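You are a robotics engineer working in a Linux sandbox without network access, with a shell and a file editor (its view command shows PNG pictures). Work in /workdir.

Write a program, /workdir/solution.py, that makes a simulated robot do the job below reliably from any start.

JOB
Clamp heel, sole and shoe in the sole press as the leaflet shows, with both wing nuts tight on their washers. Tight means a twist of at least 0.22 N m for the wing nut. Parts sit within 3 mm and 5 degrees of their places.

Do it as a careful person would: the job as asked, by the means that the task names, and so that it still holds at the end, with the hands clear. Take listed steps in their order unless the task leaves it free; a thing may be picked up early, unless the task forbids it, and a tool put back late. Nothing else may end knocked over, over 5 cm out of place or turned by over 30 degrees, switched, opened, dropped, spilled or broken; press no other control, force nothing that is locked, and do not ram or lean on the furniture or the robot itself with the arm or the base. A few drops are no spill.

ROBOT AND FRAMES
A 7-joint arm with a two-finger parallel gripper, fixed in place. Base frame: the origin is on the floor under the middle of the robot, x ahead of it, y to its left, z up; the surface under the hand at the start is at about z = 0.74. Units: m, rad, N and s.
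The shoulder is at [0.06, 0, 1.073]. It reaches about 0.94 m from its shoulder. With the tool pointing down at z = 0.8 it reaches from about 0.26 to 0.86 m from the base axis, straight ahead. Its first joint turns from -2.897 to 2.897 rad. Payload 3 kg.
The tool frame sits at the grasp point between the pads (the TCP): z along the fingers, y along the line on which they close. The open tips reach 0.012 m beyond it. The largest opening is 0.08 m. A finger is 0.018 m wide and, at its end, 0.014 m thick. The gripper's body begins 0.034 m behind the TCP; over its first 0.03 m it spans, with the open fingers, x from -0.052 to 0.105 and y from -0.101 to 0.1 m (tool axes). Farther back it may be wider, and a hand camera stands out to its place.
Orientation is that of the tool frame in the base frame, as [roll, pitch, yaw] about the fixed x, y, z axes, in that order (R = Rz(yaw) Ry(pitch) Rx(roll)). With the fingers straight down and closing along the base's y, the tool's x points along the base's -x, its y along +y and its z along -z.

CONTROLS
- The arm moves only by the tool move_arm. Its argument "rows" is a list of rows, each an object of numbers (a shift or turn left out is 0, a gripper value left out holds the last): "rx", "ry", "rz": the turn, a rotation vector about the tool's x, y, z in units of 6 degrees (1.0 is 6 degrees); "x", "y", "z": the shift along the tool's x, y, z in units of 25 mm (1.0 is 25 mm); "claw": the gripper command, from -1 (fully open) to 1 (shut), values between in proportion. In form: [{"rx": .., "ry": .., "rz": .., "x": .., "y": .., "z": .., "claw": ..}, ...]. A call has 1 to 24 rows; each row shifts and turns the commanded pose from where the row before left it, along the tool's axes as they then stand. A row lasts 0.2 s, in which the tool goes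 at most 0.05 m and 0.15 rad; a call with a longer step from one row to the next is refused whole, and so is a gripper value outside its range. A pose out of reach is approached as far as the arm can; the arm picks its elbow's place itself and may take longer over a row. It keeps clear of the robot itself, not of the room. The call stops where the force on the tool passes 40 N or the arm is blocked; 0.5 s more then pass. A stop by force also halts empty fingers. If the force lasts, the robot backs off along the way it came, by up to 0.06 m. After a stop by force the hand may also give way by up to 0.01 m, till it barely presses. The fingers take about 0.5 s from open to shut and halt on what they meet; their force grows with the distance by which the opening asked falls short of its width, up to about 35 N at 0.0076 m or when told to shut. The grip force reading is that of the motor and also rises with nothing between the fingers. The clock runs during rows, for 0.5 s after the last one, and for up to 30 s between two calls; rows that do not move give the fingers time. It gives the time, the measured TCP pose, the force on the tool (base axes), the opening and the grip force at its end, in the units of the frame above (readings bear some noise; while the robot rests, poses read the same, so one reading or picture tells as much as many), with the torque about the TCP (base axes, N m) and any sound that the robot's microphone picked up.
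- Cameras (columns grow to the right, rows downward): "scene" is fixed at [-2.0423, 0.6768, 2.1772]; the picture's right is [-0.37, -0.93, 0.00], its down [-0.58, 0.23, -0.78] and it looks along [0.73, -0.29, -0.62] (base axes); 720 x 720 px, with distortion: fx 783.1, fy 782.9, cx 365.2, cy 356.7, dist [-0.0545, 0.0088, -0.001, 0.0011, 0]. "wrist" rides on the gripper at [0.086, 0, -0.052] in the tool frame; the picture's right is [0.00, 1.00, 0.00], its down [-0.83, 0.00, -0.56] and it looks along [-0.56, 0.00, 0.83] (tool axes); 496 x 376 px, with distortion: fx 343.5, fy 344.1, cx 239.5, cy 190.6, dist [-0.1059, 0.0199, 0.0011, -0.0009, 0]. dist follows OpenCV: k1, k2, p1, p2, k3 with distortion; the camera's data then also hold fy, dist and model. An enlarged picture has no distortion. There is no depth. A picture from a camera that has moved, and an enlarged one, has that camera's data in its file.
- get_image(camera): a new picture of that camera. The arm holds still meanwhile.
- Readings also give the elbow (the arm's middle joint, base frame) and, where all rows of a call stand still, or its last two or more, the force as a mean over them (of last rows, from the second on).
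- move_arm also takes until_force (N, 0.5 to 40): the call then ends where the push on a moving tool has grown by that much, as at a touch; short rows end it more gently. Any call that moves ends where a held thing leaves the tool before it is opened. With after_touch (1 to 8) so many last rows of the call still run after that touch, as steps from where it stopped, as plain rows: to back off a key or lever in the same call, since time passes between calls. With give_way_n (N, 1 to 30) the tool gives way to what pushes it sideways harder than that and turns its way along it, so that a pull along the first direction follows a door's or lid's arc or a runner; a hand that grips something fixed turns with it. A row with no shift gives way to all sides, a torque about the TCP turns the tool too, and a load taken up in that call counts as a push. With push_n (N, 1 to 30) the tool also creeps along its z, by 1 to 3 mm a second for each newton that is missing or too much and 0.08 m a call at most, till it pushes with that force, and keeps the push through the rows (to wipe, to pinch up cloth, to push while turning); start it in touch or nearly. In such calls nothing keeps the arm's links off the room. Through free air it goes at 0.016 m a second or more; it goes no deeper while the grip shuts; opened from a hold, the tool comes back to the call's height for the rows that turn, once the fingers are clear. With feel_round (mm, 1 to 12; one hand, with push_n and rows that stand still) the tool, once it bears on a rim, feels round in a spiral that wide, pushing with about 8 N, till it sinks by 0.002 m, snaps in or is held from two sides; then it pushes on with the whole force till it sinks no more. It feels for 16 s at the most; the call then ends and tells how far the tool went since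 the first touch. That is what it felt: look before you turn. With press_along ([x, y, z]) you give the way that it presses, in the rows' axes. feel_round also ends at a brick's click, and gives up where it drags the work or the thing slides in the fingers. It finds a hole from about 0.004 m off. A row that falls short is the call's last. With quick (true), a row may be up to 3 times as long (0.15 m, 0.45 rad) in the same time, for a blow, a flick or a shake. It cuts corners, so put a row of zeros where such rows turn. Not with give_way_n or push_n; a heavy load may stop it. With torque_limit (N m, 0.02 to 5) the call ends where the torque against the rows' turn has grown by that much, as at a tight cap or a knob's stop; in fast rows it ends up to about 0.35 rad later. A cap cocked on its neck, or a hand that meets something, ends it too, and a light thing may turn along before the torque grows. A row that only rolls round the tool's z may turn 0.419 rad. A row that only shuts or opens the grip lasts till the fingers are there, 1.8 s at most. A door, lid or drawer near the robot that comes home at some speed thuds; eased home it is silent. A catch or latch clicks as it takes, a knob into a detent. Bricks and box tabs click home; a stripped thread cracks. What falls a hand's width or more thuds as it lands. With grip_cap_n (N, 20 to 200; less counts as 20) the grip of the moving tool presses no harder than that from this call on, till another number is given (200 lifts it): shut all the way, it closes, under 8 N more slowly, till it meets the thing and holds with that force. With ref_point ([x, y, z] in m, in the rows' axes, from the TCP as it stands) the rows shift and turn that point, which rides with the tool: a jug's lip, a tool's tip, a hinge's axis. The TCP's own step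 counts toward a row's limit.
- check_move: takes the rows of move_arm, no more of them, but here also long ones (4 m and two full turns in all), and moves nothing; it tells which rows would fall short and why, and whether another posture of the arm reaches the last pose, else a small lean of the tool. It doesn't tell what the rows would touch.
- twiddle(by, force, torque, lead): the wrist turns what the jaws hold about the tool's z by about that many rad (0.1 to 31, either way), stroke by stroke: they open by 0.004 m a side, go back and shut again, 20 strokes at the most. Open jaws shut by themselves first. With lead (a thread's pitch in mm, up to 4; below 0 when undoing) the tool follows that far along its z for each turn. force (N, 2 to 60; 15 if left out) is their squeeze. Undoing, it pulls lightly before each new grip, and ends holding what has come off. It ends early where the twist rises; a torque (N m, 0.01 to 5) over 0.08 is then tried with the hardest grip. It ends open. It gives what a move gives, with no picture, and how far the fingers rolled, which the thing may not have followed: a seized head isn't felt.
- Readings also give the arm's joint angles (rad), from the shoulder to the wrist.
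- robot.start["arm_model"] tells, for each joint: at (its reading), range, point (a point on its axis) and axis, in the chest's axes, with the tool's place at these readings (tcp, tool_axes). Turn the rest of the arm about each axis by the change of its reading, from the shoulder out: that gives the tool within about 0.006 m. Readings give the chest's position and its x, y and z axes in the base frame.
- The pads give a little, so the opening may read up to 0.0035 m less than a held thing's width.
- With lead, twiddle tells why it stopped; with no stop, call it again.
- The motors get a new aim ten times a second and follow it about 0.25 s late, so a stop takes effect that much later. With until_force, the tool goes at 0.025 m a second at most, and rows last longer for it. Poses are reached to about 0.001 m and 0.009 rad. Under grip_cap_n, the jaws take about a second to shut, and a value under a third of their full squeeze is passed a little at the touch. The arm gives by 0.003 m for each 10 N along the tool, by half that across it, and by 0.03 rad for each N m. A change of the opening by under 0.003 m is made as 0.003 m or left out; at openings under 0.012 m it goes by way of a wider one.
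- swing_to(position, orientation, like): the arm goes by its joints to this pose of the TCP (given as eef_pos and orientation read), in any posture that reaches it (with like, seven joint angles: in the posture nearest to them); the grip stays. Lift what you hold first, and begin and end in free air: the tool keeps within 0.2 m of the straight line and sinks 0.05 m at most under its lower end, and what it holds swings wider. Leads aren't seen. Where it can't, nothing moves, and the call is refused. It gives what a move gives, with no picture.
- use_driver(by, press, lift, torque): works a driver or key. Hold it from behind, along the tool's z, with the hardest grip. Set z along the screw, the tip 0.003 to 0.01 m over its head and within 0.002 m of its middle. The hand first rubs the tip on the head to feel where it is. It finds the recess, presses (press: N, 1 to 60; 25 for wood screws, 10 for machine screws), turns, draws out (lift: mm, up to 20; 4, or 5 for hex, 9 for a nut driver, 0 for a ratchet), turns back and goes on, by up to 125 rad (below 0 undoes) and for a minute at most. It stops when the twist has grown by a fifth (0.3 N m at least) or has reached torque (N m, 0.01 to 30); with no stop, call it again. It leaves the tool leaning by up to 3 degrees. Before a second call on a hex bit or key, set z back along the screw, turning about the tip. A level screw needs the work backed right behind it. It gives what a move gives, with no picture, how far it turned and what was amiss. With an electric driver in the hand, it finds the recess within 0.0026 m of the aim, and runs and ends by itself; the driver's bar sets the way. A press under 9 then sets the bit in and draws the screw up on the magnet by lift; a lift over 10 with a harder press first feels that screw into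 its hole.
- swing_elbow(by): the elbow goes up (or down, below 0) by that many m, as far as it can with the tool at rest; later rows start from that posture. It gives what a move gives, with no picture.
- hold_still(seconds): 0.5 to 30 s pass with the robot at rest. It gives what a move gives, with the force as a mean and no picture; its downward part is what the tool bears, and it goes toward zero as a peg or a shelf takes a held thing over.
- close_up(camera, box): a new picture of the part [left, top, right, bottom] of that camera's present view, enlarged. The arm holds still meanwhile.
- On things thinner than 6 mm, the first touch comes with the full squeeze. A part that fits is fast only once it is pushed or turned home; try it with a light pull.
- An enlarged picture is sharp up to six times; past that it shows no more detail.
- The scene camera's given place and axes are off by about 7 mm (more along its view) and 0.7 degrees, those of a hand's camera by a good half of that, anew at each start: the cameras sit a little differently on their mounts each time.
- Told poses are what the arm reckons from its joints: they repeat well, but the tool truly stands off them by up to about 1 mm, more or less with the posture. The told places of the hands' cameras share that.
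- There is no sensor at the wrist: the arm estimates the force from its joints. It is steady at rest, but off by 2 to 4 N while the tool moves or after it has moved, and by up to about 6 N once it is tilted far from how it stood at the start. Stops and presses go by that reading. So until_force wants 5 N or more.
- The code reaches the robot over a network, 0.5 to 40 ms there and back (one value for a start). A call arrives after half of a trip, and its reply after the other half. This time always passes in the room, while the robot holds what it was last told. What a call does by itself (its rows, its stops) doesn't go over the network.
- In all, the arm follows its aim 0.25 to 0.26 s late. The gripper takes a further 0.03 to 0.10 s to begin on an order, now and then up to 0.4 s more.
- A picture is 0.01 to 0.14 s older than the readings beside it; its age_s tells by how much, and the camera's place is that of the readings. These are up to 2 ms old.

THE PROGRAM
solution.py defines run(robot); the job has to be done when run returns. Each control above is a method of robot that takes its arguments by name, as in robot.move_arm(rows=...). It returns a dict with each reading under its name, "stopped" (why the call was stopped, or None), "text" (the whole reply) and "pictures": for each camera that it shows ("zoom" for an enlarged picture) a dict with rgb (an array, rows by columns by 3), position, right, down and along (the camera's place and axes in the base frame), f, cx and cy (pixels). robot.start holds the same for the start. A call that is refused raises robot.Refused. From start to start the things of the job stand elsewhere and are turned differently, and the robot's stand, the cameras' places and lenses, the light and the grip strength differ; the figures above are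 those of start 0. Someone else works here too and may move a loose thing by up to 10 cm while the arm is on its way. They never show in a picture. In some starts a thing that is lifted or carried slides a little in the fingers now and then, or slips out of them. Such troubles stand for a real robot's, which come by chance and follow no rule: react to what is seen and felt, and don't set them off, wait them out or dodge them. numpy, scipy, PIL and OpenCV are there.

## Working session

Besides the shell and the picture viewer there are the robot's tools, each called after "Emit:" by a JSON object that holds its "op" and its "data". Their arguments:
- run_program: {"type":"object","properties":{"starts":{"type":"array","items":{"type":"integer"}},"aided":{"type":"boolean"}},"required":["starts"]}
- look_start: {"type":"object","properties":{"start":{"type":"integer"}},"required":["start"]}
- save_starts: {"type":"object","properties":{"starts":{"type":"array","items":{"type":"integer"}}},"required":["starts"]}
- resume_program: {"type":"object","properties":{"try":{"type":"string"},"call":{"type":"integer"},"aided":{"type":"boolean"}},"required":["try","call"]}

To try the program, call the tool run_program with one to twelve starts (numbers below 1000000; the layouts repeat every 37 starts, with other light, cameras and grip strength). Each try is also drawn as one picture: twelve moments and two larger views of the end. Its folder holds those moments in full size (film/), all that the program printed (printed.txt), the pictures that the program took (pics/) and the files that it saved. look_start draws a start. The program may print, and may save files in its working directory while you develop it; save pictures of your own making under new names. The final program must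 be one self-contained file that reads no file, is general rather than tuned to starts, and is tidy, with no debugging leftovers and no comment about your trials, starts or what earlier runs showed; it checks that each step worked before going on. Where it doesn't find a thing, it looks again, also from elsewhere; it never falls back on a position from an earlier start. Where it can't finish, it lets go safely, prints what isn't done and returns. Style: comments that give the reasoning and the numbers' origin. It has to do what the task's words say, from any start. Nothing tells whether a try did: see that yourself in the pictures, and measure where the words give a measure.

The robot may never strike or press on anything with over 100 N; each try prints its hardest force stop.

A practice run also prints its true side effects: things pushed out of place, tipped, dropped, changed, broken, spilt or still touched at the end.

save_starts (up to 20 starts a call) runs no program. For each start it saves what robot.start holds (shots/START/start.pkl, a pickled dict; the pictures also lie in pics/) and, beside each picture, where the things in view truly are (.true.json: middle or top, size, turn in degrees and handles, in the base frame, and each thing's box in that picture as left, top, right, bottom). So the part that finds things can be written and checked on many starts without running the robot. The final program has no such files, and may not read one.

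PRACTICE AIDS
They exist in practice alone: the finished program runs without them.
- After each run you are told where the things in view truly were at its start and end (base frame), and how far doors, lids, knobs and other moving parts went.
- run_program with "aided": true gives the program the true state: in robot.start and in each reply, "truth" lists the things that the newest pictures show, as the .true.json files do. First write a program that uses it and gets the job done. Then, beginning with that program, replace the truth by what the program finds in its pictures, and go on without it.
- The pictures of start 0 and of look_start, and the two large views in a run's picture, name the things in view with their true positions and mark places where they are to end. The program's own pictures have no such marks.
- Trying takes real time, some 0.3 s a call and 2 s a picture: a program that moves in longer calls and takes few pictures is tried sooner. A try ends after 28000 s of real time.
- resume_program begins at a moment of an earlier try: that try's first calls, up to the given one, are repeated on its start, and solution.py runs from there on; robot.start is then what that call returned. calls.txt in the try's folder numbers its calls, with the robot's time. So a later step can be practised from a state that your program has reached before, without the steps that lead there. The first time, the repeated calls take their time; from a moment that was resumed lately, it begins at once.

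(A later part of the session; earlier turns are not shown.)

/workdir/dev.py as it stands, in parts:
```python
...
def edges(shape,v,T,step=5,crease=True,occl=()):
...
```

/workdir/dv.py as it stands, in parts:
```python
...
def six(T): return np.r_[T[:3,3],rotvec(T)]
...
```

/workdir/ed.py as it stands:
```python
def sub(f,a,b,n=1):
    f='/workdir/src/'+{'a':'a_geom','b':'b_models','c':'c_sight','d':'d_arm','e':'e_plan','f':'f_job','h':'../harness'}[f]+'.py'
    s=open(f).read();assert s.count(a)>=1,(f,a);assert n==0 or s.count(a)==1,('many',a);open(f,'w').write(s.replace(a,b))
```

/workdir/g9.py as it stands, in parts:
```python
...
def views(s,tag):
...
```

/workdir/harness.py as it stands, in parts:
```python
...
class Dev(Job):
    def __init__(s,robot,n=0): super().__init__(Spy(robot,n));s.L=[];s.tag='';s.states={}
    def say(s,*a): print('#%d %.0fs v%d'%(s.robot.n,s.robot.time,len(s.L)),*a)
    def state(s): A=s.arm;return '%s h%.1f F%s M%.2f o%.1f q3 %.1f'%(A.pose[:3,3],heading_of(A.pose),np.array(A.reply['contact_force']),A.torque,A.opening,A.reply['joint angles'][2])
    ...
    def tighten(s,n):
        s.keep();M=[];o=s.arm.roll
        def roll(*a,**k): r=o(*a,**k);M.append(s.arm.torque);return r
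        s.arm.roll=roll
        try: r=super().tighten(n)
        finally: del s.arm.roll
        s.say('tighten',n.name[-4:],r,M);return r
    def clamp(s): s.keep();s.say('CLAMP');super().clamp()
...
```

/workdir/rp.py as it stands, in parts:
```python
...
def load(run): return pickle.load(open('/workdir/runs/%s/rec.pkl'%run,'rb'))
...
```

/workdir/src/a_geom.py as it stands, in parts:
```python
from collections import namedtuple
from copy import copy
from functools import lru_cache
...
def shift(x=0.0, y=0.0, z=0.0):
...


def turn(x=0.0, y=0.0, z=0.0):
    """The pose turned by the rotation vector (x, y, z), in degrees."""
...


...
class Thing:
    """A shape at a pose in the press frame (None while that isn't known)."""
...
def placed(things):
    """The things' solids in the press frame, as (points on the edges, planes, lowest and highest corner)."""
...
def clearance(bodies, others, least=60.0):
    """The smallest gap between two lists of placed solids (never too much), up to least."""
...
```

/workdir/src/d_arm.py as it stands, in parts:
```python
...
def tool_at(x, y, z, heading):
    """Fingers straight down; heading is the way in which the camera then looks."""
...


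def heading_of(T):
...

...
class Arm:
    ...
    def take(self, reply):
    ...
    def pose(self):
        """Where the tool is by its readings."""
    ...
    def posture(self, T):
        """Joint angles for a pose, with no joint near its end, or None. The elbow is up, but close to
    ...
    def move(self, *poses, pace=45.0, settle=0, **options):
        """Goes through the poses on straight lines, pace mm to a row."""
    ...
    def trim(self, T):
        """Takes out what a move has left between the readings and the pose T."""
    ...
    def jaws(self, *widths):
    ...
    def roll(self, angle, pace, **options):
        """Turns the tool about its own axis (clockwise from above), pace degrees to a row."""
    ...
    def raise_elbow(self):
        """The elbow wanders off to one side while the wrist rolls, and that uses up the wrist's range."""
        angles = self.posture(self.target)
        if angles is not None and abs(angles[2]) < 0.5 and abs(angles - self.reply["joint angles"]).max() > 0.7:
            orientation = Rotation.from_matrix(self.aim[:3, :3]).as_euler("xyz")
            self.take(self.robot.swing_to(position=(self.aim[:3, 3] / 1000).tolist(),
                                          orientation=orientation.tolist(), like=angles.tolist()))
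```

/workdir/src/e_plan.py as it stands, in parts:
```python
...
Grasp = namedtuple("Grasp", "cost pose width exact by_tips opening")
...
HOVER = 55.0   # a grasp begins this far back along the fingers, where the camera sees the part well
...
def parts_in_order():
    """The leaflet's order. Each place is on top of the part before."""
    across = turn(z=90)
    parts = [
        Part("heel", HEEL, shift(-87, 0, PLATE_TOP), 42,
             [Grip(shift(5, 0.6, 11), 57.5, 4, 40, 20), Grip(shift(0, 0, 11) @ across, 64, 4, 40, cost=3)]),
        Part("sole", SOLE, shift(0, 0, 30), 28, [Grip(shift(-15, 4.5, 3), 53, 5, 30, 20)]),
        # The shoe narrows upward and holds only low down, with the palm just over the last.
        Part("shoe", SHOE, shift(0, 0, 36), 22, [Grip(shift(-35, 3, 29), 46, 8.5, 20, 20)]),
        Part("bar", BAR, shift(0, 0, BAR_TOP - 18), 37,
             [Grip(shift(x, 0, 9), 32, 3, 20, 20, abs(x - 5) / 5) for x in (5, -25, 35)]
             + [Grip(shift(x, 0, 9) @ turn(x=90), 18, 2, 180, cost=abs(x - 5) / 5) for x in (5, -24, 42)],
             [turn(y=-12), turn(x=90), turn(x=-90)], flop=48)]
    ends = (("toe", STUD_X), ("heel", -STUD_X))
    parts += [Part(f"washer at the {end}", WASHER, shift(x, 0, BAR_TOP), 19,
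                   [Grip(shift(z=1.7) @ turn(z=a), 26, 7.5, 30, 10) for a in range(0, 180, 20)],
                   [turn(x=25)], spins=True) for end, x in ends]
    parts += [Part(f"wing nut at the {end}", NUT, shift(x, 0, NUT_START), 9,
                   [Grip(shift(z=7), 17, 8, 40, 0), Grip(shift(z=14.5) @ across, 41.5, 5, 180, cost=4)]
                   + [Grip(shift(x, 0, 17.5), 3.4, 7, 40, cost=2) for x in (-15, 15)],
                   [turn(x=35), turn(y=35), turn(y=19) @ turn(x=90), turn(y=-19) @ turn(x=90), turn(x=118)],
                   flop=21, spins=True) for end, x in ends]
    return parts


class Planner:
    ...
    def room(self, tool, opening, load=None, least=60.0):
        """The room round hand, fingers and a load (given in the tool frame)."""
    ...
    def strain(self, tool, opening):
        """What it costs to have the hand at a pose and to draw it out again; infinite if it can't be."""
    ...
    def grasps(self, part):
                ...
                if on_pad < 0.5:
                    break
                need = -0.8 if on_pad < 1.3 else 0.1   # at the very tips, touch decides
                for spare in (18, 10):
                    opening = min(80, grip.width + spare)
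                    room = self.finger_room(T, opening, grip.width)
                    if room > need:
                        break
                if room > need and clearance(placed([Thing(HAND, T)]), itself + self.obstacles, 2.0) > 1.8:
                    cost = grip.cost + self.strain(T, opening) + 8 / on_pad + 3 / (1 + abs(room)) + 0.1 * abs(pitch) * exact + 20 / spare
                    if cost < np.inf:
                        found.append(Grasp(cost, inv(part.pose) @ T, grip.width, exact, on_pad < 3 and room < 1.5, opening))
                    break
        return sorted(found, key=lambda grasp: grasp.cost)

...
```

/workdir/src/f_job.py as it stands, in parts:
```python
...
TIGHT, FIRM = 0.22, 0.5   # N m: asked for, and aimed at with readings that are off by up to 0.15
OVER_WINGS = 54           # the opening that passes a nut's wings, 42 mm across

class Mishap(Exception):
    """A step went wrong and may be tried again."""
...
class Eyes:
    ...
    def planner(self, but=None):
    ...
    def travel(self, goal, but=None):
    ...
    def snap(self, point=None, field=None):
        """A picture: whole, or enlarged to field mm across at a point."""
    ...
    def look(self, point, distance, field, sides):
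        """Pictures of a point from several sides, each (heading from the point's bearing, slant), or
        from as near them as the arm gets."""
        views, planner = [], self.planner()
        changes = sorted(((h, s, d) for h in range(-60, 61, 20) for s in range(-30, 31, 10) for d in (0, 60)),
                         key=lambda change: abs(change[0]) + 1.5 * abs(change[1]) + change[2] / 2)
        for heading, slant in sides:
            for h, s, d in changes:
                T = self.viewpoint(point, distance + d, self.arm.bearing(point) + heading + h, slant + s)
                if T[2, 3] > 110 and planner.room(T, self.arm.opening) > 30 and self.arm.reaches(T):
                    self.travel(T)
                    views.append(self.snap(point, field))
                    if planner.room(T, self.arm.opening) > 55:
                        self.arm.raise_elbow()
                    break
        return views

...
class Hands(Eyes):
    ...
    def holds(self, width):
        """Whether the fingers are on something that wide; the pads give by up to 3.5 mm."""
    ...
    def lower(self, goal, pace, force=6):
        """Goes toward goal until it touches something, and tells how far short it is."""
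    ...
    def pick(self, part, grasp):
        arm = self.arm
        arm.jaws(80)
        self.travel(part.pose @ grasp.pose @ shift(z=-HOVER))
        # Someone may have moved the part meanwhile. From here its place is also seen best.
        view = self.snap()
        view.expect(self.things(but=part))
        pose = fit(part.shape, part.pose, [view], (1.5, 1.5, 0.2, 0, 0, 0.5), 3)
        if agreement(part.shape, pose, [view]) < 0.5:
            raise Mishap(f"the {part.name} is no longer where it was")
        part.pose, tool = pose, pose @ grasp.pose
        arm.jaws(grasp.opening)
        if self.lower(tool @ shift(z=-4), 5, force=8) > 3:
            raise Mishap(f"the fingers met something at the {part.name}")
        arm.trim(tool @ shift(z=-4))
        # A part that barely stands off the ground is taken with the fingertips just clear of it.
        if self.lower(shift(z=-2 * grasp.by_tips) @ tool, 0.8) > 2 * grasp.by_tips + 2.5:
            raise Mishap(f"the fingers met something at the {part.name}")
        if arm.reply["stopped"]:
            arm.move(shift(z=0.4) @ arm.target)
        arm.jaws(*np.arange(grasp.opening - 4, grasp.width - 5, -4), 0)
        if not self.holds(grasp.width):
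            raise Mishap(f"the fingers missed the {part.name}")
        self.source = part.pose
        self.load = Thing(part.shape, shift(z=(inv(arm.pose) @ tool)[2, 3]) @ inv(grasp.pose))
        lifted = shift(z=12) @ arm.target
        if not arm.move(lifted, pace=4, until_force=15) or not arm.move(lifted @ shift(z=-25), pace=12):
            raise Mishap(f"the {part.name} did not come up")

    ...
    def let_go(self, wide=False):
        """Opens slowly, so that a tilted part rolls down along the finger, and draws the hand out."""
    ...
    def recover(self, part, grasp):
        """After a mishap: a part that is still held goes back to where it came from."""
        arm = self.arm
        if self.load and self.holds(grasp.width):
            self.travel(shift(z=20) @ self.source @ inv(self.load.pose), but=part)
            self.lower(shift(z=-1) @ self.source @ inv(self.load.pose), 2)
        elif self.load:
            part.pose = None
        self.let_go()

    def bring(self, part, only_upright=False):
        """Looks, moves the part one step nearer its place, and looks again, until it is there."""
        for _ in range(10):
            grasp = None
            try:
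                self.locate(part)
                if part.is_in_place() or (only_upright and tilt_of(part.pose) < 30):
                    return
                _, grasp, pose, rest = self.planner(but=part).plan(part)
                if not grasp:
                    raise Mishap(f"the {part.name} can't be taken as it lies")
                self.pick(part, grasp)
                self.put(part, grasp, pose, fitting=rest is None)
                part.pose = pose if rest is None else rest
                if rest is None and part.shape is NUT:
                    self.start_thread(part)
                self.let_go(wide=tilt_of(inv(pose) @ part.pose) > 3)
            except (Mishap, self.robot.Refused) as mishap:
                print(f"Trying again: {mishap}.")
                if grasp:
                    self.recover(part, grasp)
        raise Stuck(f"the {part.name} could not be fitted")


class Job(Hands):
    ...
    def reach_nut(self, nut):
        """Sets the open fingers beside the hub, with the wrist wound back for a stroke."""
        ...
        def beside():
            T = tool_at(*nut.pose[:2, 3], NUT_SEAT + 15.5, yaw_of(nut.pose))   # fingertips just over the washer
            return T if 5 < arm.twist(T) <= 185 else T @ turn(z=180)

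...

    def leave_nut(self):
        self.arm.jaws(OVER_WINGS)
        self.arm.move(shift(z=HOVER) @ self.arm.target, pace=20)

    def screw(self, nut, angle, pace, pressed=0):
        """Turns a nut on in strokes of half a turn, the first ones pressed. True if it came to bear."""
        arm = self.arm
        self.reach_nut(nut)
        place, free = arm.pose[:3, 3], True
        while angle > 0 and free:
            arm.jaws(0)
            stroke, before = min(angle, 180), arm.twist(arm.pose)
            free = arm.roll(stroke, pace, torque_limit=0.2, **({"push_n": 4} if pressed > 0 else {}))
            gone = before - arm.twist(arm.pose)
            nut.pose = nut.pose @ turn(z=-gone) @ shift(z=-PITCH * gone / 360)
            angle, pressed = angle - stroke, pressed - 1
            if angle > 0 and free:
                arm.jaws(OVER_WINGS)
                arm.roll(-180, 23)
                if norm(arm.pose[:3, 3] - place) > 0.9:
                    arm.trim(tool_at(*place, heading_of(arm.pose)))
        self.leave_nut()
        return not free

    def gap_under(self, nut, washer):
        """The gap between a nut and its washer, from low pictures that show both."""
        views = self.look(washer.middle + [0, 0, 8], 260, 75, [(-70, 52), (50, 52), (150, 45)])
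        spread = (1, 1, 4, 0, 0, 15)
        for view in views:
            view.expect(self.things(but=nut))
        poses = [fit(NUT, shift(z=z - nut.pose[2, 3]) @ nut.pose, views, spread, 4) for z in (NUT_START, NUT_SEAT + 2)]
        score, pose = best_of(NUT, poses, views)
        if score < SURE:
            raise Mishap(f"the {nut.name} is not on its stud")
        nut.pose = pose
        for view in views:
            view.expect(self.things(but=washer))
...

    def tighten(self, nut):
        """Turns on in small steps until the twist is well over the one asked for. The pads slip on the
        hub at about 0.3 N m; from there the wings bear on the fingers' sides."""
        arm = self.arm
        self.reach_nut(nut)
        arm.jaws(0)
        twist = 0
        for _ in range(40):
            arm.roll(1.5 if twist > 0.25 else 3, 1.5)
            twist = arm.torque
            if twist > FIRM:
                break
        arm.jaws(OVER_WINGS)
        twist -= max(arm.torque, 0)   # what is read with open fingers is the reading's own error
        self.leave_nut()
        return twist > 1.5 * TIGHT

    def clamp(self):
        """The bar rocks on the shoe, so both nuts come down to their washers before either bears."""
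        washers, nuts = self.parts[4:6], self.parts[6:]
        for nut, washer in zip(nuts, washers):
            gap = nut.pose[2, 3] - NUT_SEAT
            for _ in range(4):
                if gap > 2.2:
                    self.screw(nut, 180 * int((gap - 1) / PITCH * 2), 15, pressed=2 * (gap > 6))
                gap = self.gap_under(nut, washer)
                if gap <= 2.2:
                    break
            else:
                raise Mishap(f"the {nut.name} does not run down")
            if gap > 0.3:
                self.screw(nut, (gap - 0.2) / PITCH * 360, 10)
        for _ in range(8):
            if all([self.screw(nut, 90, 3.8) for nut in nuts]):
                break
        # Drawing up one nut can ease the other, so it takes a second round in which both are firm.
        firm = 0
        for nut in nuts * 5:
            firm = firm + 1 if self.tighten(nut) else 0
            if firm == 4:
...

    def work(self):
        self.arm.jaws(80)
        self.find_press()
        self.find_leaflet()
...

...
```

```bash
cd /workdir && python - <<'E'
from ed import sub
sub('e','shift(-87, 0, PLATE_TOP), 42','shift(-87, 0, 14.6), 42')
sub('e','shift(0, 0, 30), 28','shift(0, 0, 30.5), 28')
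sub('e','shift(0, 0, 36), 22','shift(0, 0, 36.3), 22')
sub('e','by_tips','by_touch',0);sub('f','by_tips','by_touch',0);sub('h','by_tips','by_touch',0)
sub('e','''                if room > need and clearance(placed([Thing(HAND, T)]), itself + self.obstacles, 2.0) > 1.8:
                    cost = grip.cost + self.strain(T, opening) + 8 / on_pad + 3 / (1 + abs(room)) + 0.1 * abs(pitch) * exact + 20 / spare
                    if cost < np.inf:
                        found.append(Grasp(cost, inv(part.pose) @ T, grip.width, exact, on_pad < 3 and room < 1.5, opening))
                    break''','''                hand = placed([Thing(HAND, T)])
                if room > need and clearance(hand, itself + self.obstacles, 2.0) > 1.8:
                    cost = grip.cost + self.strain(T, opening) + 8 / on_pad + 3 / (1 + abs(room)) + 0.1 * abs(pitch) * exact + 20 / spare
                    by_touch = (on_pad < 3 and room < 1.5) or clearance(hand, itself) < 3
                    if cost < np.inf:
                        found.append(Grasp(cost, inv(part.pose) @ T, grip.width, exact, by_touch, opening))
                    break''')
sub('d','''        angles = self.posture(self.target)
        if angles is not None and abs(angles[2]) < 0.5 and abs(angles - self.reply["joint angles"]).max() > 0.7:
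            orientation = Rotation.from_matrix(self.aim[:3, :3]).as_euler("xyz")
            self.take(self.robot.swing_to(position=(self.aim[:3, 3] / 1000).tolist(),
                                          orientation=orientation.tolist(), like=angles.tolist()))''','''        here = self.target
        high = shift(z=max(0, 260 - here[2, 3])) @ here   # a swing may sink by 50 mm
        angles = self.posture(high)
        if angles is not None and abs(angles[2]) < 0.5 and abs(angles - self.reply["joint angles"])[::2].max() > 0.7:
            self.move(high)
            orientation = Rotation.from_matrix(self.aim[:3, :3]).as_euler("xyz")
            self.take(self.robot.swing_to(position=(self.aim[:3, 3] / 1000).tolist(),
                                          orientation=orientation.tolist(), like=angles.tolist()))
            self.move(here, settle=2)''')
sub('f','''                    views.append(self.snap(point, field))
                    if planner.room(T, self.arm.opening) > 55:
                        self.arm.raise_elbow()
''','''                    if planner.room(T, self.arm.opening) > 55:
                        self.arm.raise_elbow()
                    views.append(self.snap(point, field))
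''')
sub('f','''        # A part that barely stands off the ground is taken with the fingertips just clear of it.
''','''        # Where every millimetre of depth counts, the hand goes on until fingertips or palm touch.
''')
s=open('src/f_job.py').read()
a=s.index('    def screw(self');b=s.index('    def gap_under')
s=s[:a]+'''    def screw(self, nut, angle, pressed=0):
        """Turns a free-running nut on, stroke by stroke, the first ones pressed."""
        arm = self.arm
        self.reach_nut(nut)
        place = arm.pose[:3, 3]
        while True:
            arm.jaws(0)
            before = arm.twist(arm.pose)
            stroke = min(angle, before - WOUND_OUT)
            free = arm.roll(stroke, 15, torque_limit=0.3, **({"push_n": 4} if pressed > 0 else {}))
            gone = before - arm.twist(arm.pose)
            nut.pose = nut.pose @ turn(z=-gone) @ shift(z=-PITCH * gone / 360)
            angle, pressed = angle - stroke, pressed - 1
            arm.jaws(OVER_WINGS)
            arm.aim = arm.told.copy()
            if angle < 10 or not free:
                return self.leave_nut()
            arm.roll(-180, 23)
            if norm(arm.pose[:3, 3] - place) > 0.9:
                arm.trim(tool_at(*place, heading_of(arm.pose)))

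'''+s[b:]
a=s.index('    def tighten(self');b=s.index('    def work(')
s=s[:a]+'''    def tighten(self, nut):
        """Gives a nut a quarter turn. If it comes to bear, it goes on in small steps until the twist is
        well over the one asked for. The pads slip on the hub then, until the wings meet their edges."""
        arm = self.arm
        self.reach_nut(nut)
        arm.jaws(0)
        twist, end = 0, max(WOUND_OUT, arm.twist(arm.pose) - 170)
        if not arm.roll(90, 3.8, torque_limit=0.2):
            while twist < FIRM and arm.twist(arm.target) > end and arm.roll(2 if twist > 0.3 else 4, 2):
                twist = arm.torque
        arm.jaws(OVER_WINGS)
        twist -= max(arm.torque, 0)   # what is read with open fingers is the reading's own error
        self.leave_nut()
        return twist > 1.5 * TIGHT

    def clamp(self):
        """The bar rocks on the shoe, so both nuts come down to their washers before either bears."""
        washers, nuts = self.parts[4:6], self.parts[6:]
        for nut, washer in zip(nuts, washers):
            gap = nut.pose[2, 3] - NUT_SEAT
            for _ in range(5):
                if gap > 2.2:
                    self.screw(nut, (gap - 1) / PITCH * 360, pressed=2 * (gap > 6))
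                gap = self.gap_under(nut, washer)
                if gap <= 2.2:
                    break
            else:
                raise Mishap(f"the {nut.name} does not run down")
            if gap > 0.2:
                self.screw(nut, gap / PITCH * 360)
        # Drawing up one nut can ease the other, so it takes a second round in which both are firm.
        firm = 0
        for nut in nuts * 10:
            firm = firm + 1 if self.tighten(nut) else 0
            if firm == 4:
                return
        raise Mishap("the wing nuts did not come tight")

'''+s[b:]
s=s.replace('''    def leave_nut(self):
        self.arm.jaws(OVER_WINGS)
        self.arm.move(shift(z=HOVER) @ self.arm.target, pace=20)''','''    def leave_nut(self):
        self.arm.aim = self.arm.told.copy()
        self.arm.move(shift(z=HOVER) @ self.arm.target, pace=20)''')
s=s.replace('''OVER_WINGS = 54 ''','''WOUND_OUT = -90           # the wrist's twist at the end of a stroke
OVER_WINGS = 54 ''')
s=s.replace("return T if 5 < arm.twist(T) <= 185 else","return T if 10 < arm.twist(T) <= 190 else")
s=s.replace('''        if self.load and self.holds(grasp.width):
            self.travel(shift(z=20) @ self.source @ inv(self.load.pose), but=part)
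            self.lower(shift(z=-1) @ self.source @ inv(self.load.pose), 2)
        elif self.load:
            part.pose = None
        self.let_go()
''','''        if self.load and self.holds(grasp.width):
            with suppress(Mishap):
                self.travel(shift(z=20) @ self.source @ inv(self.load.pose), but=part)
        if self.load and self.holds(grasp.width):
            self.lower(shift(z=BENCH_TOP - (arm.target @ self.load.pose)[2, 3]) @ arm.target, 2)
        self.let_go()
''')
s=s.replace('''                if grasp:
                    self.recover(part, grasp)
''','''                if grasp:
                    self.recover(part, grasp)
                part.pose = None   # other things may have been moved as well, so all are sought anew
''')
open('src/f_job.py','w').write(s)
sub('a','from copy import copy','from contextlib import suppress\nfrom copy import copy')
sub('h',"s.say('tighten',n.name[-4:],r,M)","s.say('tighten',n.name[-4:],r,len(M),M[-5:])")
sub('h',"    def say(s,*a)","""    def travel(s,*a,**k):
        try: super().travel(*a,**k)
        except Mishap: s.say('  travel failed',six(inv(a[0])@s.arm.pose),s.state(),s.arm.reply['joint angles']);raise
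    def say(s,*a)""")
E
sed -i 's/by_tips/by_touch/' t5.py; python -c "import harness"
```

```text
(no output)
```

Emit:
{"op": "run_program", "data": {"starts": [28,4,1,7,12,24,3,13,26,30], "aided": true}}

```text
start 28: the program ran to its end; ended at 1080 s after 653 calls; force stops 0; side effects: none; picture: runs/018_start28/film.png
truly, at the start (base frame, m): heel block middle [0.757, 0.235, 0.765], turned 45.0 degrees; leather sole middle [0.266, 0.628, 0.76], turned 45.0 degrees; small patent shoe middle [0.348, 0.546, 0.784], turned 45.0 degrees; press bar middle [0.447, 0.291, 0.789], turned -45.0 degrees; press washer middle [0.818, 0.175, 0.758], turned -45.0 degrees; press washer middle [0.776, 0.132, 0.758], turned -45.0 degrees; wing nut middle [0.665, 0.153, 0.76], turned -104.0 degrees; wing nut middle [0.728, 0.037, 0.76], turned -163.0 degrees; press board middle [0.525, 0.369, 0.772], turned -45.0 degrees; sole press middle [0.567, 0.412, 0.821], turned -45.0 degrees
truly, at the end (base frame, m): heel block middle [0.505, 0.473, 0.771], turned -45.0 degrees; leather sole middle [0.566, 0.411, 0.782], turned -45.0 degrees; small patent shoe middle [0.566, 0.412, 0.82], turned -46.0 degrees; press bar middle [0.565, 0.411, 0.848], turned -45.0 degrees; press washer middle [0.461, 0.517, 0.883], turned -44.0 degrees; wing nut middle [0.46, 0.517, 0.895], turned 36.0 degrees; wing nut middle [0.672, 0.305, 0.895], turned -69.0 degrees; sole press middle [0.566, 0.411, 0.821], turned -45.0 degrees; press board middle [0.525, 0.369, 0.772], turned -45.0 degrees; sole press leaflet middle [0.803, 0.57, 0.873], turned -32.0 degrees
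Trying again: the wing nut at the heel is no longer where it was.
Trying again: the hand was stopped on its way.
#652 1079s v119 DONE

start 4: the program ran to its end; ended at 666 s after 323 calls; force stops 0; side effects: none; picture: runs/018_start4/film.png
truly, at the start (base frame, m): heel block middle [0.722, 0.206, 0.761], turned -58.0 degrees; leather sole middle [0.195, 0.557, 0.76], turned 45.0 degrees; small patent shoe middle [0.277, 0.476, 0.784], turned 45.0 degrees; press bar middle [0.376, 0.19, 0.765], turned 10.0 degrees; press washer middle [0.747, 0.104, 0.758], turned -45.0 degrees; press washer middle [0.705, 0.062, 0.758], turned -45.0 degrees; wing nut middle [0.802, 0.036, 0.753], turned 84.0 degrees; wing nut middle [0.586, -0.043, 0.76], turned 59.0 degrees
truly, at the end (base frame, m): heel block middle [0.434, 0.403, 0.771], turned -45.0 degrees; leather sole middle [0.496, 0.341, 0.782], turned -45.0 degrees; small patent shoe middle [0.497, 0.341, 0.82], turned -45.0 degrees; press bar middle [0.357, 0.192, 0.767], turned -25.0 degrees; wing nut middle [0.802, 0.036, 0.753], turned 84.0 degrees; wing nut middle [0.586, -0.043, 0.76], turned 59.0 degrees; press board middle [0.454, 0.299, 0.772], turned -45.0 degrees; sole press middle [0.496, 0.341, 0.821], turned -45.0 degrees
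Trying again: the fingers missed the bar.
Trying again: the bar can't be taken as it lies.
Trying again: the bar can't be taken as it lies.
Trying again: the bar can't be taken as it lies.
#322 664s v111 NOT DONE the bar could not be fitted

start 1: the program ran to its end; ended at 1278 s after 736 calls; force stops 0; side effects: none; picture: runs/018_start1/film.png
truly, at the start (base frame, m): heel block middle [0.552, -0.269, 0.765], turned 0.0 degrees; leather sole middle [0.482, 0.355, 0.76], turned 0.0 degrees; small patent shoe middle [0.482, 0.24, 0.784], turned 0.0 degrees; press bar middle [0.342, 0.014, 0.785], turned 100.0 degrees; wing nut middle [0.311, -0.195, 0.755], turned 4.0 degrees; wing nut middle [0.434, -0.343, 0.76], turned -105.0 degrees; press board middle [0.482, -0.01, 0.772], turned -90.0 degrees; sole press middle [0.542, -0.01, 0.821], turned -90.0 degrees
truly, at the end (base frame, m): heel block middle [0.543, 0.077, 0.771], turned -90.0 degrees; leather sole middle [0.543, -0.009, 0.782], turned -90.0 degrees; small patent shoe middle [0.542, -0.011, 0.82], turned -92.0 degrees; press bar middle [0.542, -0.009, 0.848], turned -91.0 degrees; press washer middle [0.542, 0.14, 0.883], turned -127.0 degrees; wing nut middle [0.542, 0.14, 0.895], turned 178.0 degrees; wing nut middle [0.542, -0.16, 0.895], turned 43.0 degrees; sole press middle [0.542, -0.01, 0.821], turned -90.0 degrees; press board middle [0.482, -0.01, 0.772], turned -90.0 degrees; sole press leaflet middle [0.821, -0.017, 0.873], turned -101.0 degrees
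Trying again: the hand was stopped on its way.
Trying again: the hand was stopped on its way.
Trying again: the hand was stopped on its way.
#735 1276s v134 DONE

start 7: the program ran to its end; ended at 469 s after 263 calls; force stops 0; side effects: none; picture: runs/018_start7/film.png
truly, at the start (base frame, m): heel block middle [0.715, 0.352, 0.765], turned 112.0 degrees; leather sole middle [0.231, 0.734, 0.76], turned 45.0 degrees; small patent shoe middle [0.312, 0.652, 0.784], turned 45.0 degrees; press bar middle [0.529, 0.305, 0.788], turned -43.0 degrees; press washer middle [0.783, 0.281, 0.758], turned -45.0 degrees; press washer middle [0.74, 0.239, 0.758], turned -45.0 degrees; wing nut middle [0.353, 0.356, 0.748], turned -34.0 degrees; wing nut middle [0.841, 0.34, 0.76], turned 126.0 degrees; press board middle [0.489, 0.475, 0.772], turned -45.0 degrees
truly, at the end (base frame, m): heel block middle [0.47, 0.58, 0.771], turned -45.0 degrees; leather sole middle [0.532, 0.518, 0.782], turned -45.0 degrees; small patent shoe middle [0.531, 0.518, 0.82], turned -45.0 degrees; press bar middle [0.532, 0.519, 0.848], turned -45.0 degrees; press washer middle [0.637, 0.412, 0.883], turned -65.0 degrees; press washer middle [0.716, 0.336, 0.756], turned -44.0 degrees; wing nut middle [0.353, 0.356, 0.748], turned -34.0 degrees; wing nut middle [0.841, 0.34, 0.76], turned 126.0 degrees; sole press leaflet middle [0.753, 0.61, 0.873], turned -46.0 degrees; sole press middle [0.532, 0.518, 0.821], turned -45.0 degrees; press board middle [0.489, 0.475, 0.772], turned -45.0 degrees
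Trying again: the hand was stopped on its way.
#262 466s v79 NOT DONE the washer at the heel was not found

start 12: the program ran to its end; ended at 1139 s after 501 calls; force stops 0; side effects: none; picture: runs/018_start12/film.png
truly, at the start (base frame, m): heel block middle [0.616, 0.235, 0.765], turned 45.0 degrees; leather sole middle [0.125, 0.628, 0.76], turned 45.0 degrees; small patent shoe middle [0.206, 0.546, 0.784], turned 45.0 degrees; press bar middle [0.339, 0.316, 0.769], turned -45.0 degrees; press washer middle [0.677, 0.175, 0.758], turned -45.0 degrees; press washer middle [0.634, 0.132, 0.758], turned -45.0 degrees; wing nut middle [0.447, 0.081, 0.76], turned -157.0 degrees; wing nut middle [0.729, 0.288, 0.747], turned 131.0 degrees; press board middle [0.383, 0.369, 0.772], turned -45.0 degrees; sole press middle [0.426, 0.412, 0.821], turned -45.0 degrees
truly, at the end (base frame, m): leather sole middle [0.425, 0.412, 0.782], turned -45.0 degrees; small patent shoe middle [0.426, 0.413, 0.82], turned -46.0 degrees; press bar middle [0.427, 0.412, 0.848], turned -45.0 degrees; press washer middle [0.532, 0.305, 0.883], turned -57.0 degrees; wing nut middle [0.531, 0.306, 0.902], turned -119.0 degrees; wing nut middle [0.729, 0.288, 0.747], turned 131.0 degrees; sole press leaflet middle [0.677, 0.522, 0.873], turned -51.0 degrees; sole press middle [0.425, 0.412, 0.821], turned -45.0 degrees
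Trying again: the fingers met something at the wing nut at the heel.
Trying again: the fingers met something at the wing nut at the heel.
Trying again: the fingers met something at the wing nut at the heel.
Trying again: the fingers met something at the wing nut at the heel.
#500 1135s v149 NOT DONE the wing nut at the heel could not be fitted

start 24: the program ran to its end; ended at 1150 s after 682 calls; force stops 0; side effects: none; picture: runs/018_start24/film.png
truly, at the start (base frame, m): heel block middle [0.708, 0.3, 0.764], turned 164.0 degrees; leather sole middle [0.231, 0.663, 0.76], turned 45.0 degrees; small patent shoe middle [0.312, 0.582, 0.784], turned 45.0 degrees; press bar middle [0.449, 0.354, 0.765], turned 142.0 degrees; press washer middle [0.783, 0.21, 0.758], turned -45.0 degrees; press washer middle [0.74, 0.168, 0.758], turned -45.0 degrees; wing nut middle [0.59, 0.17, 0.76], turned 153.0 degrees; wing nut middle [0.7, 0.079, 0.76], turned -75.0 degrees; press board middle [0.489, 0.405, 0.772], turned -45.0 degrees; sole press middle [0.532, 0.447, 0.821], turned -45.0 degrees
truly, at the end (base frame, m): heel block middle [0.471, 0.509, 0.771], turned -45.0 degrees; leather sole middle [0.531, 0.447, 0.782], turned -45.0 degrees; small patent shoe middle [0.532, 0.448, 0.82], turned -45.0 degrees; press bar middle [0.532, 0.446, 0.848], turned -45.0 degrees; press washer middle [0.425, 0.552, 0.883], turned -26.0 degrees; wing nut middle [0.425, 0.553, 0.895], turned -145.0 degrees; wing nut middle [0.637, 0.341, 0.895], turned -58.0 degrees; sole press middle [0.531, 0.447, 0.821], turned -45.0 degrees; press board middle [0.489, 0.405, 0.772], turned -45.0 degrees; sole press leaflet middle [0.766, 0.563, 0.873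], turned -46.0 degrees
Trying again: the hand was stopped on its way.
#681 1149s v120 DONE

start 3: the program ran to its end; ended at 647 s after 322 calls; force stops 0; side effects: pr bed was pushed out of place; picture: runs/018_start3/film.png
truly, at the start (base frame, m): heel block middle [0.616, 0.448, 0.765], turned 45.0 degrees; leather sole middle [0.124, 0.84, 0.76], turned 45.0 degrees; small patent shoe middle [0.206, 0.758, 0.784], turned 45.0 degrees; press bar middle [0.305, 0.504, 0.789], turned -45.0 degrees; press washer middle [0.677, 0.387, 0.758], turned -45.0 degrees; press washer middle [0.634, 0.345, 0.758], turned -45.0 degrees; wing nut middle [0.444, 0.274, 0.751], turned -39.0 degrees; wing nut middle [0.724, 0.305, 0.748], turned 58.0 degrees; press board middle [0.383, 0.581, 0.772], turned -45.0 degrees
truly, at the end (base frame, m): heel block middle [0.172, 0.81, 0.774], turned -12.0 degrees; leather sole middle [0.256, 0.791, 0.784], turned -12.0 degrees; small patent shoe middle [0.252, 0.794, 0.822], turned -11.0 degrees; press bar middle [0.426, 0.61, 0.774], turned -82.0 degrees; press washer middle [0.673, 0.389, 0.758], turned -45.0 degrees; press washer middle [0.631, 0.346, 0.758], turned -45.0 degrees; wing nut middle [0.444, 0.274, 0.751], turned -39.0 degrees; wing nut middle [0.724, 0.305, 0.748], turned 58.0 degrees; press board middle [0.378, 0.583, 0.772], turned -45.0 degrees; sole press leaflet middle [0.656, 0.819, 0.873], turned -40.0 degrees
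Trying again: the sole can't be taken as it lies.
Trying again: the sole can't be taken as it lies.
Trying again: the bar did not go down.
Trying again: the hand was stopped on its way.
#321 645s v100 NOT DONE the bar was not found

start 13: the program ran to its end; ended at 276 s after 122 calls; force stops 0; side effects: pr bar on the floor; picture: runs/018_start13/film.png
truly, at the start (base frame, m): heel block middle [0.69, 0.396, 0.757], turned -159.0 degrees; leather sole middle [0.16, 0.734, 0.76], turned 45.0 degrees; small patent shoe middle [0.241, 0.652, 0.784], turned 45.0 degrees; press bar middle [0.343, 0.444, 0.765], turned -62.0 degrees; press washer middle [0.712, 0.281, 0.758], turned -45.0 degrees; press washer middle [0.67, 0.239, 0.758], turned -45.0 degrees; wing nut middle [0.51, 0.252, 0.76], turned 73.0 degrees; wing nut middle [0.818, 0.342, 0.747], turned -46.0 degrees; press board middle [0.418, 0.475, 0.772], turned -45.0 degrees; sole press middle [0.461, 0.518, 0.821], turned -45.0 degrees
truly, at the end (base frame, m): heel block middle [0.69, 0.396, 0.757], turned -159.0 degrees; leather sole middle [0.16, 0.734, 0.76], turned 45.0 degrees; small patent shoe middle [0.241, 0.652, 0.784], turned 45.0 degrees; press bar middle [0.255, 0.249, 0.025], turned -102.0 degrees; wing nut middle [0.51, 0.252, 0.76], turned 73.0 degrees; sole press middle [0.461, 0.518, 0.821], turned -45.0 degrees; press board middle [0.418, 0.475, 0.772], turned -45.0 degrees
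#121 273s v48 NOT DONE the bar was not found

start 26: the program ran to its end; ended at 240 s after 105 calls; force stops 0; side effects: none; picture: runs/018_start26/film.png
truly, at the start (base frame, m): heel block middle [0.612, 0.253, 0.757], turned 41.0 degrees; leather sole middle [0.089, 0.592, 0.76], turned 45.0 degrees; small patent shoe middle [0.171, 0.511, 0.784], turned 45.0 degrees; press bar middle [0.357, 0.152, 0.765], turned 136.0 degrees; press washer middle [0.599, 0.097, 0.758], turned -45.0 degrees; wing nut middle [0.535, 0.151, 0.76], turned -37.0 degrees; wing nut middle [0.577, 0.0, 0.76], turned 2.0 degrees; sole press middle [0.39, 0.376, 0.821], turned -45.0 degrees; press board middle [0.348, 0.334, 0.772], turned -45.0 degrees
truly, at the end (base frame, m): heel block middle [0.612, 0.253, 0.757], turned 41.0 degrees; leather sole middle [0.089, 0.592, 0.76], turned 45.0 degrees; small patent shoe middle [0.171, 0.511, 0.784], turned 45.0 degrees; press bar middle [0.204, 0.239, 0.686], turned -135.0 degrees; press washer middle [0.641, 0.14, 0.758], turned -45.0 degrees; press washer middle [0.599, 0.097, 0.758], turned -45.0 degrees; wing nut middle [0.535, 0.151, 0.76], turned -37.0 degrees; wing nut middle [0.577, 0.0, 0.76], turned 2.0 degrees
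#104 227s v39 NOT DONE the bar was not found

start 30: the program ran to its end; ended at 1216 s after 734 calls; force stops 0; side effects: none; picture: runs/018_start30/film.png
truly, at the start (base frame, m): heel block middle [0.632, 0.265, 0.763], turned -70.0 degrees; leather sole middle [0.125, 0.628, 0.76], turned 45.0 degrees; small patent shoe middle [0.206, 0.546, 0.784], turned 45.0 degrees; press bar middle [0.402, 0.227, 0.765], turned 124.0 degrees; press washer middle [0.677, 0.175, 0.758], turned -45.0 degrees; press washer middle [0.634, 0.132, 0.758], turned -45.0 degrees; wing nut middle [0.625, -0.028, 0.747], turned 41.0 degrees; wing nut middle [0.712, 0.198, 0.76], turned 151.0 degrees
truly, at the end (base frame, m): heel block middle [0.363, 0.473, 0.771], turned -46.0 degrees; leather sole middle [0.425, 0.411, 0.782], turned -45.0 degrees; small patent shoe middle [0.425, 0.411, 0.82], turned -45.0 degrees; press bar middle [0.426, 0.41, 0.848], turned -45.0 degrees; press washer middle [0.319, 0.517, 0.882], turned -32.0 degrees; press washer middle [0.531, 0.305, 0.883], turned -95.0 degrees; wing nut middle [0.319, 0.517, 0.895], turned -176.0 degrees; wing nut middle [0.531, 0.305, 0.895], turned 154.0 degrees; sole press middle [0.425, 0.411, 0.821], turned -45.0 degrees; press board middle [0.383, 0.369, 0.772], turned -45.0 degrees; sole press leaflet middle [0.628, 0.618, 0.873], turned -46.0 degrees
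#733 1214s v120 DONE
```

```bash
cd /workdir; cat > lg.sh <<'E'
#!/bin/bash
# lg.sh run pattern before after
grep -v "refit\|LOCATE" runs/$1/log.txt | grep -B${3:-3} -A${4:-2} -m${5:-9} -E "$2" | cut -c1-${6:-190}
E
chmod +x lg.sh; for s in 4 13 26 24 30; do echo == $s; ./lg.sh 018_start$s "pick w18" 1 6 1; done
```

```text
== 4
#36 73s v15 inspect bar True 0.84 (34.9 -201.2 15.8 y55.2 t90.3) truth-[0.2 0.9 0.3] y55 t90
#36 73s v15 pick w18 c5 tw-17 ln10 
#48 94s v16   picked [-0.7  0.4  0. ] [  42.4 -205.8   53.8] h55.3 F[-0.2 -1.2 -3.2] M-0.09 o17.9 q3 0.1
#48 94s v16 put (1.2 -176.6 79.5 y1.5 t32.0) ln58
#50 99s v17   load [-1.2  0.2  0.7] [-0.5  1.   0.1] truth-[-1.1  0.   1.1] y2 t32
#55 107s v17   down (0.8 -178.2 77.3 y1.4 t32.0) [   5.  -180.6   86.1] h10.6 F[ 0.8 -1.1 -5.7] M-0.13 o17.9 q3 0.4
#63 124s v20 inspect bar True 0.89 (2.6 -198.0 35.9 y10.2 t28.4) truth-[ 0.1  0.1 -0. ] y10 t29
#69 136s v23 inspect heel True 0.75 (254.8 61.8 4.2 y-13.0 t7.9) truth-[1.  0.8 0.2] y-13 t8
== 13
#31 66s v14 inspect bar True 0.90 (-36.8 -150.0 15.9 y-17.2 t90.5) truth-[1.  0.1 0. ] y-17 t90
#31 66s v14 pick w18 c5 tw59 ln10 
#43 87s v15   picked [ 0.2 -0.4 -0.1] [ -38.7 -158.9   54.1] h163.0 F[-1.1  1.4 -3.2] M0.06 o17.8 q3 -0.1
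#43 87s v15 put (1.2 -176.6 79.5 y1.5 t32.0) ln59
#45 90s v16   load [ 0.5 -0.1  0.1] [-0. -0.  0.] truth-[-0.1  0.1 -0.2] y2 t32
#50 98s v16   down (0.8 -176.7 77.3 y1.5 t31.7) [   5.9 -179.7   85.6] h-169.9 F[ 0.1  1.9 -0.3] M0.15 o17.8 q3 -0.0
#58 115s v19 inspect bar False 0.11 None truly [([44.0, -335.0, -724.0], -57, 45)]
#66 130s v23 survey [[248, 77], [-366, -59], [-251, -60], None, [344, -49], [344, 11], [377, 130], [222, -152]]
== 26
#34 71s v14 inspect bar True 0.81 (135.5 -196.9 14.6 y-179.4 t91.1) truth-[-0.2 -0.9  1.1] y-179 t90
#34 71s v14 pick w18 c12 tw114 ln20 tips
#46 92s v15   picked [ 0.  -0.4  0.1] [ 169.6 -205.8   53.9] h-179.4 F[ 0.5 -1.  -1.7] M-0.02 o17.8 q3 -0.2
#46 92s v15 put (-3.7 -180.2 93.9 y177.2 t32.0) ln59
#48 96s v16   load [-1.   0.  -0.3] [-0.  0.  0.] truth-[ 1.2 -0.2  0.3] y178 t31
#53 104s v16   down (-3.6 -180.3 91.6 y177.0 t32.1) [  20.5 -182.8  106. ] h159.2 F[-2.  -0.5  0.1] M-0.03 o17.8 q3 -0.0
#61 121s v19 inspect bar False 0.24 None truly [([-35.0, -229.0, -63.0], -90, 106)]
#72 140s v23 survey [[244, 71], [-366, -59], [-252, -60], None, [345, -49], [345, 11], [398, -134], [262, -56]]
== 24
#35 72s v16 inspect bar True 0.90 (6.2 -108.5 15.7 y-173.3 t90.1) truth-[-0.5 -0.3  0.1] y-173 t90
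#35 72s v16 pick w18 c5 tw99 ln10 
#47 94s v17   picked [-1.3 -0.2  0. ] [  3.5 -99.1  54.8] h-173.4 F[ 0.8  1.4 -3. ] M0.02 o17.7 q3 0.1
#47 94s v17 put (1.2 -176.6 79.5 y1.5 t32.0) ln58
#50 102s v18   load [-1.3  0.1  0.4] [-0.5  0.9  0.2] truth-[-2.2  0.4  0.1] y2 t32
#55 110s v18   down (1.5 -176.2 76.9 y1.5 t32.0) [   5.7 -178.4   85.7] h10.7 F[ 2.3 -1.3 -0.7] M-0.13 o17.7 q3 -0.4
#66 131s v21 inspect bar True 0.94 (5.5 -195.1 35.5 y10.7 t12.2) truth-[-0.5  0.2 -0.4] y11 t12
#72 143s v24 inspect heel True 0.83 (230.4 20.7 7.4 y-151.2 t10.0) truth-[-0.5  0.5 -0.5] y-151 t10
== 30
#33 68s v15 inspect bar True 0.91 (117.6 -131.6 16.2 y168.7 t90.2) truth-[-0.1 -0.5 -0.2] y169 t90
#33 68s v15 pick w18 c15 tw-96 ln10 
#46 93s v16   picked [ 1.  -0.1 -0.2] [  70.4 -112.5   54. ] h-11.6 F[ 0.1 -2.  -1.8] M-0.02 o18.0 q3 -0.5
#46 93s v16 put (-1.2 -176.6 79.5 y-1.5 t32.0) ln58
#49 102s v17   load [0.7 0.  0.2] [ 0.  -0.   0.1] truth-[0.8 0.  0.8] y-2 t32
#54 110s v17   down (-1.3 -175.7 77.9 y-1.3 t32.0) [  43.4 -180.2   90.1] h170.4 F[-0.3 -1.6  0.7] M0.16 o18.0 q3 -0.3
#62 126s v20 inspect bar True 0.93 (0.6 -189.8 47.3 y-5.3 t69.3) truth-[ 0.5 -0.4  0.2] y-5 t69
#62 126s v20 pick w18 c5 tw85 ln2 
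```

```bash
cd /workdir && for s in 28 1 7 24; do echo == $s; ./lg.sh 018_start$s "Trying" 3 1 4 230; done
```

```text
== 28
#297 520s v75 inspect wing nut at the toe True 0.76 (150.1 -0.0 141.0 y171.2 t0.0) truth-[-0.5 -0.4  0.9] y171 t0
#303 532s v78 inspect wing nut at the heel True 0.79 (252.4 -112.8 -0.3 y120.6 t0.0) truth-[-0.8 -0.6  0.2] y-59 t0
#303 532s v78 pick w17 c6 tw61 ln0 
Trying again: the wing nut at the heel is no longer where it was.
#316 558s v83 survey [[-87, 1], [0, 0], [-1, 0], [-1, 0], [149, 0], [-150, 0], [150, 0], [262, -169]]
--
   #335 STOP stopped in row 7: the held thing left the tool; the commanded pose is now the measured one
#335 594s v87   travel failed (-10.3 312.7 75.8 y90.0 t0.3) [ 139.6 -137.3  115.8] h167.3 F[ 0.7 -1.4  0.7] M0.01 o0.0 q3 0.4 [-0.037, 0.372, 0.429, 2.204, -0.269, 0.618, -1.545]
#335 594s v87   down (139.6 -137.4 101.0 y167.3 t0.3) [ 139.6 -137.3  115.8] h167.3 F[ 0.7 -1.4  0.7] M0.01 o0.0 q3 0.4
Trying again: the hand was stopped on its way.
#345 610s v91 survey [[-87, 1], [0, 0], [-1, 0], [-1, 0], [149, 0], [-150, 0], [150, 0], [180, -148]]
== 1
#164 292s v45 inspect bar True 0.90 (-24.3 -200.6 51.8 y-169.9 t1.7) truth-[-0.3  0.3 -0.3] y-170 t2
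#164 292s v45 pick w32 c6 tw96 ln12 
#166 298s v45   travel failed (41.2 16.0 -44.1 y7.7 t2.3) [  -7.4 -213.3  169.1] h-177.6 F[-0.6  3.   0.9] M0.24 o79.9 q3 -1.0 [0.86, -0.969, -1.014, 3.028, -1.101, 1.131, -0.791]
Trying again: the hand was stopped on its way.
#179 319s v49 survey [[-87, 1], [-1, 1], [0, -1], [-24, -200], [345, 10], [345, -50], [333, -108], [185, -230]]
--
   #359 STOP stopped in row 13: the held thing left the tool; the commanded pose is now the measured one
#359 658s v94   travel failed (37.3 -26.1 22.2 y-28.0 t11.2) [ 287.  -175.5   39.5] h26.7 F[-0.6  1.3  0.2] M-0.09 o0.0 q3 0.3 [-1.141, 0.393, 0.274, 2.393, 0.302, 0.719, -0.028]
#359 658s v94   down (288.5 -171.4 24.8 y21.6 t20.8) [ 287.  -175.5   39.5] h26.7 F[-0.6  1.3  0.2] M-0.09 o0.0 q3 0.3
Trying again: the hand was stopped on its way.
#372 678s v98 survey [[-87, 1], [-1, 1], [0, -1], [0, 0], [150, 1], [-151, 0], [150, 0], [249, -154]]
--
   #422 STOP stopped in row 4: the held thing left the tool; the commanded pose is now the measured one
#422 798s v107   travel failed (-36.1 263.8 203.7 y165.5 t18.5) [ 303.9 -115.   108.7] h124.2 F[-2.2  0.4  0. ] M0.05 o0.0 q3 0.1 [-0.597, 0.443, 0.131, 2.103, -0.768, 1.285, -0.567]
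#422 798s v107   down (313.0 -129.5 106.4 y-147.4 t118.7) [ 303.9 -115.   108.7] h124.2 F[-2.2  0.4  0. ] M0.05 o0.0 q3 0.1
Trying again: the hand was stopped on its way.
#432 813s v111 survey [[-87, 1], [-1, 1], [0, -1], [0, 0], [150, 1], [-151, 0], [150, 0], [317, -126]]
== 7
   #180 STOP stopped in row 8: the held thing left the tool; the commanded pose is now the measured one
#180 331s v48   travel failed (-7.1 -49.6 36.1 y-6.6 t0.1) [230.9  20.4 150.3] h57.2 F[-0.9 -1.   0.1] M-0.04 o0.0 q3 -0.1 [0.588, 0.813, -0.101, 1.295, 0.084, 1.037, 0.264]
#180 331s v48   down (230.9 20.4 140.7 y-122.8 t0.1) [230.9  20.4 150.3] h57.2 F[-0.9 -1.   0.1] M-0.04 o0.0 q3 -0.1
Trying again: the hand was stopped on its way.
#190 346s v52 survey [[-87, 1], [0, 0], [-1, -1], [1, 1], [345, 11], [302, 143], [-12, -240], [344, 93]]
== 24
   #147 STOP stopped in row 4: the held thing left the tool; the commanded pose is now the measured one
#147 274s v38   travel failed (-324.6 72.7 -25.3 y-82.5 t0.2) [-339.6  -68.2   99.2] h-97.5 F[ 2.  -0.2 -2. ] M0.05 o0.0 q3 0.3 [1.037, 0.658, 0.284, 1.747, -0.253, 0.775, -2.349]
#147 274s v38   down (-333.1 -53.9 91.8 y82.5 t0.2) [-339.6  -68.2   99.2] h-97.5 F[ 2.  -0.2 -2. ] M0.05 o0.0 q3 0.3
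Trying again: the hand was stopped on its way.
#158 293s v42 survey [[-87, 2], [-361, -57], [-251, -61], [8, -193], [345, -49], [345, 11], [379, -140], [244, -156]]
```

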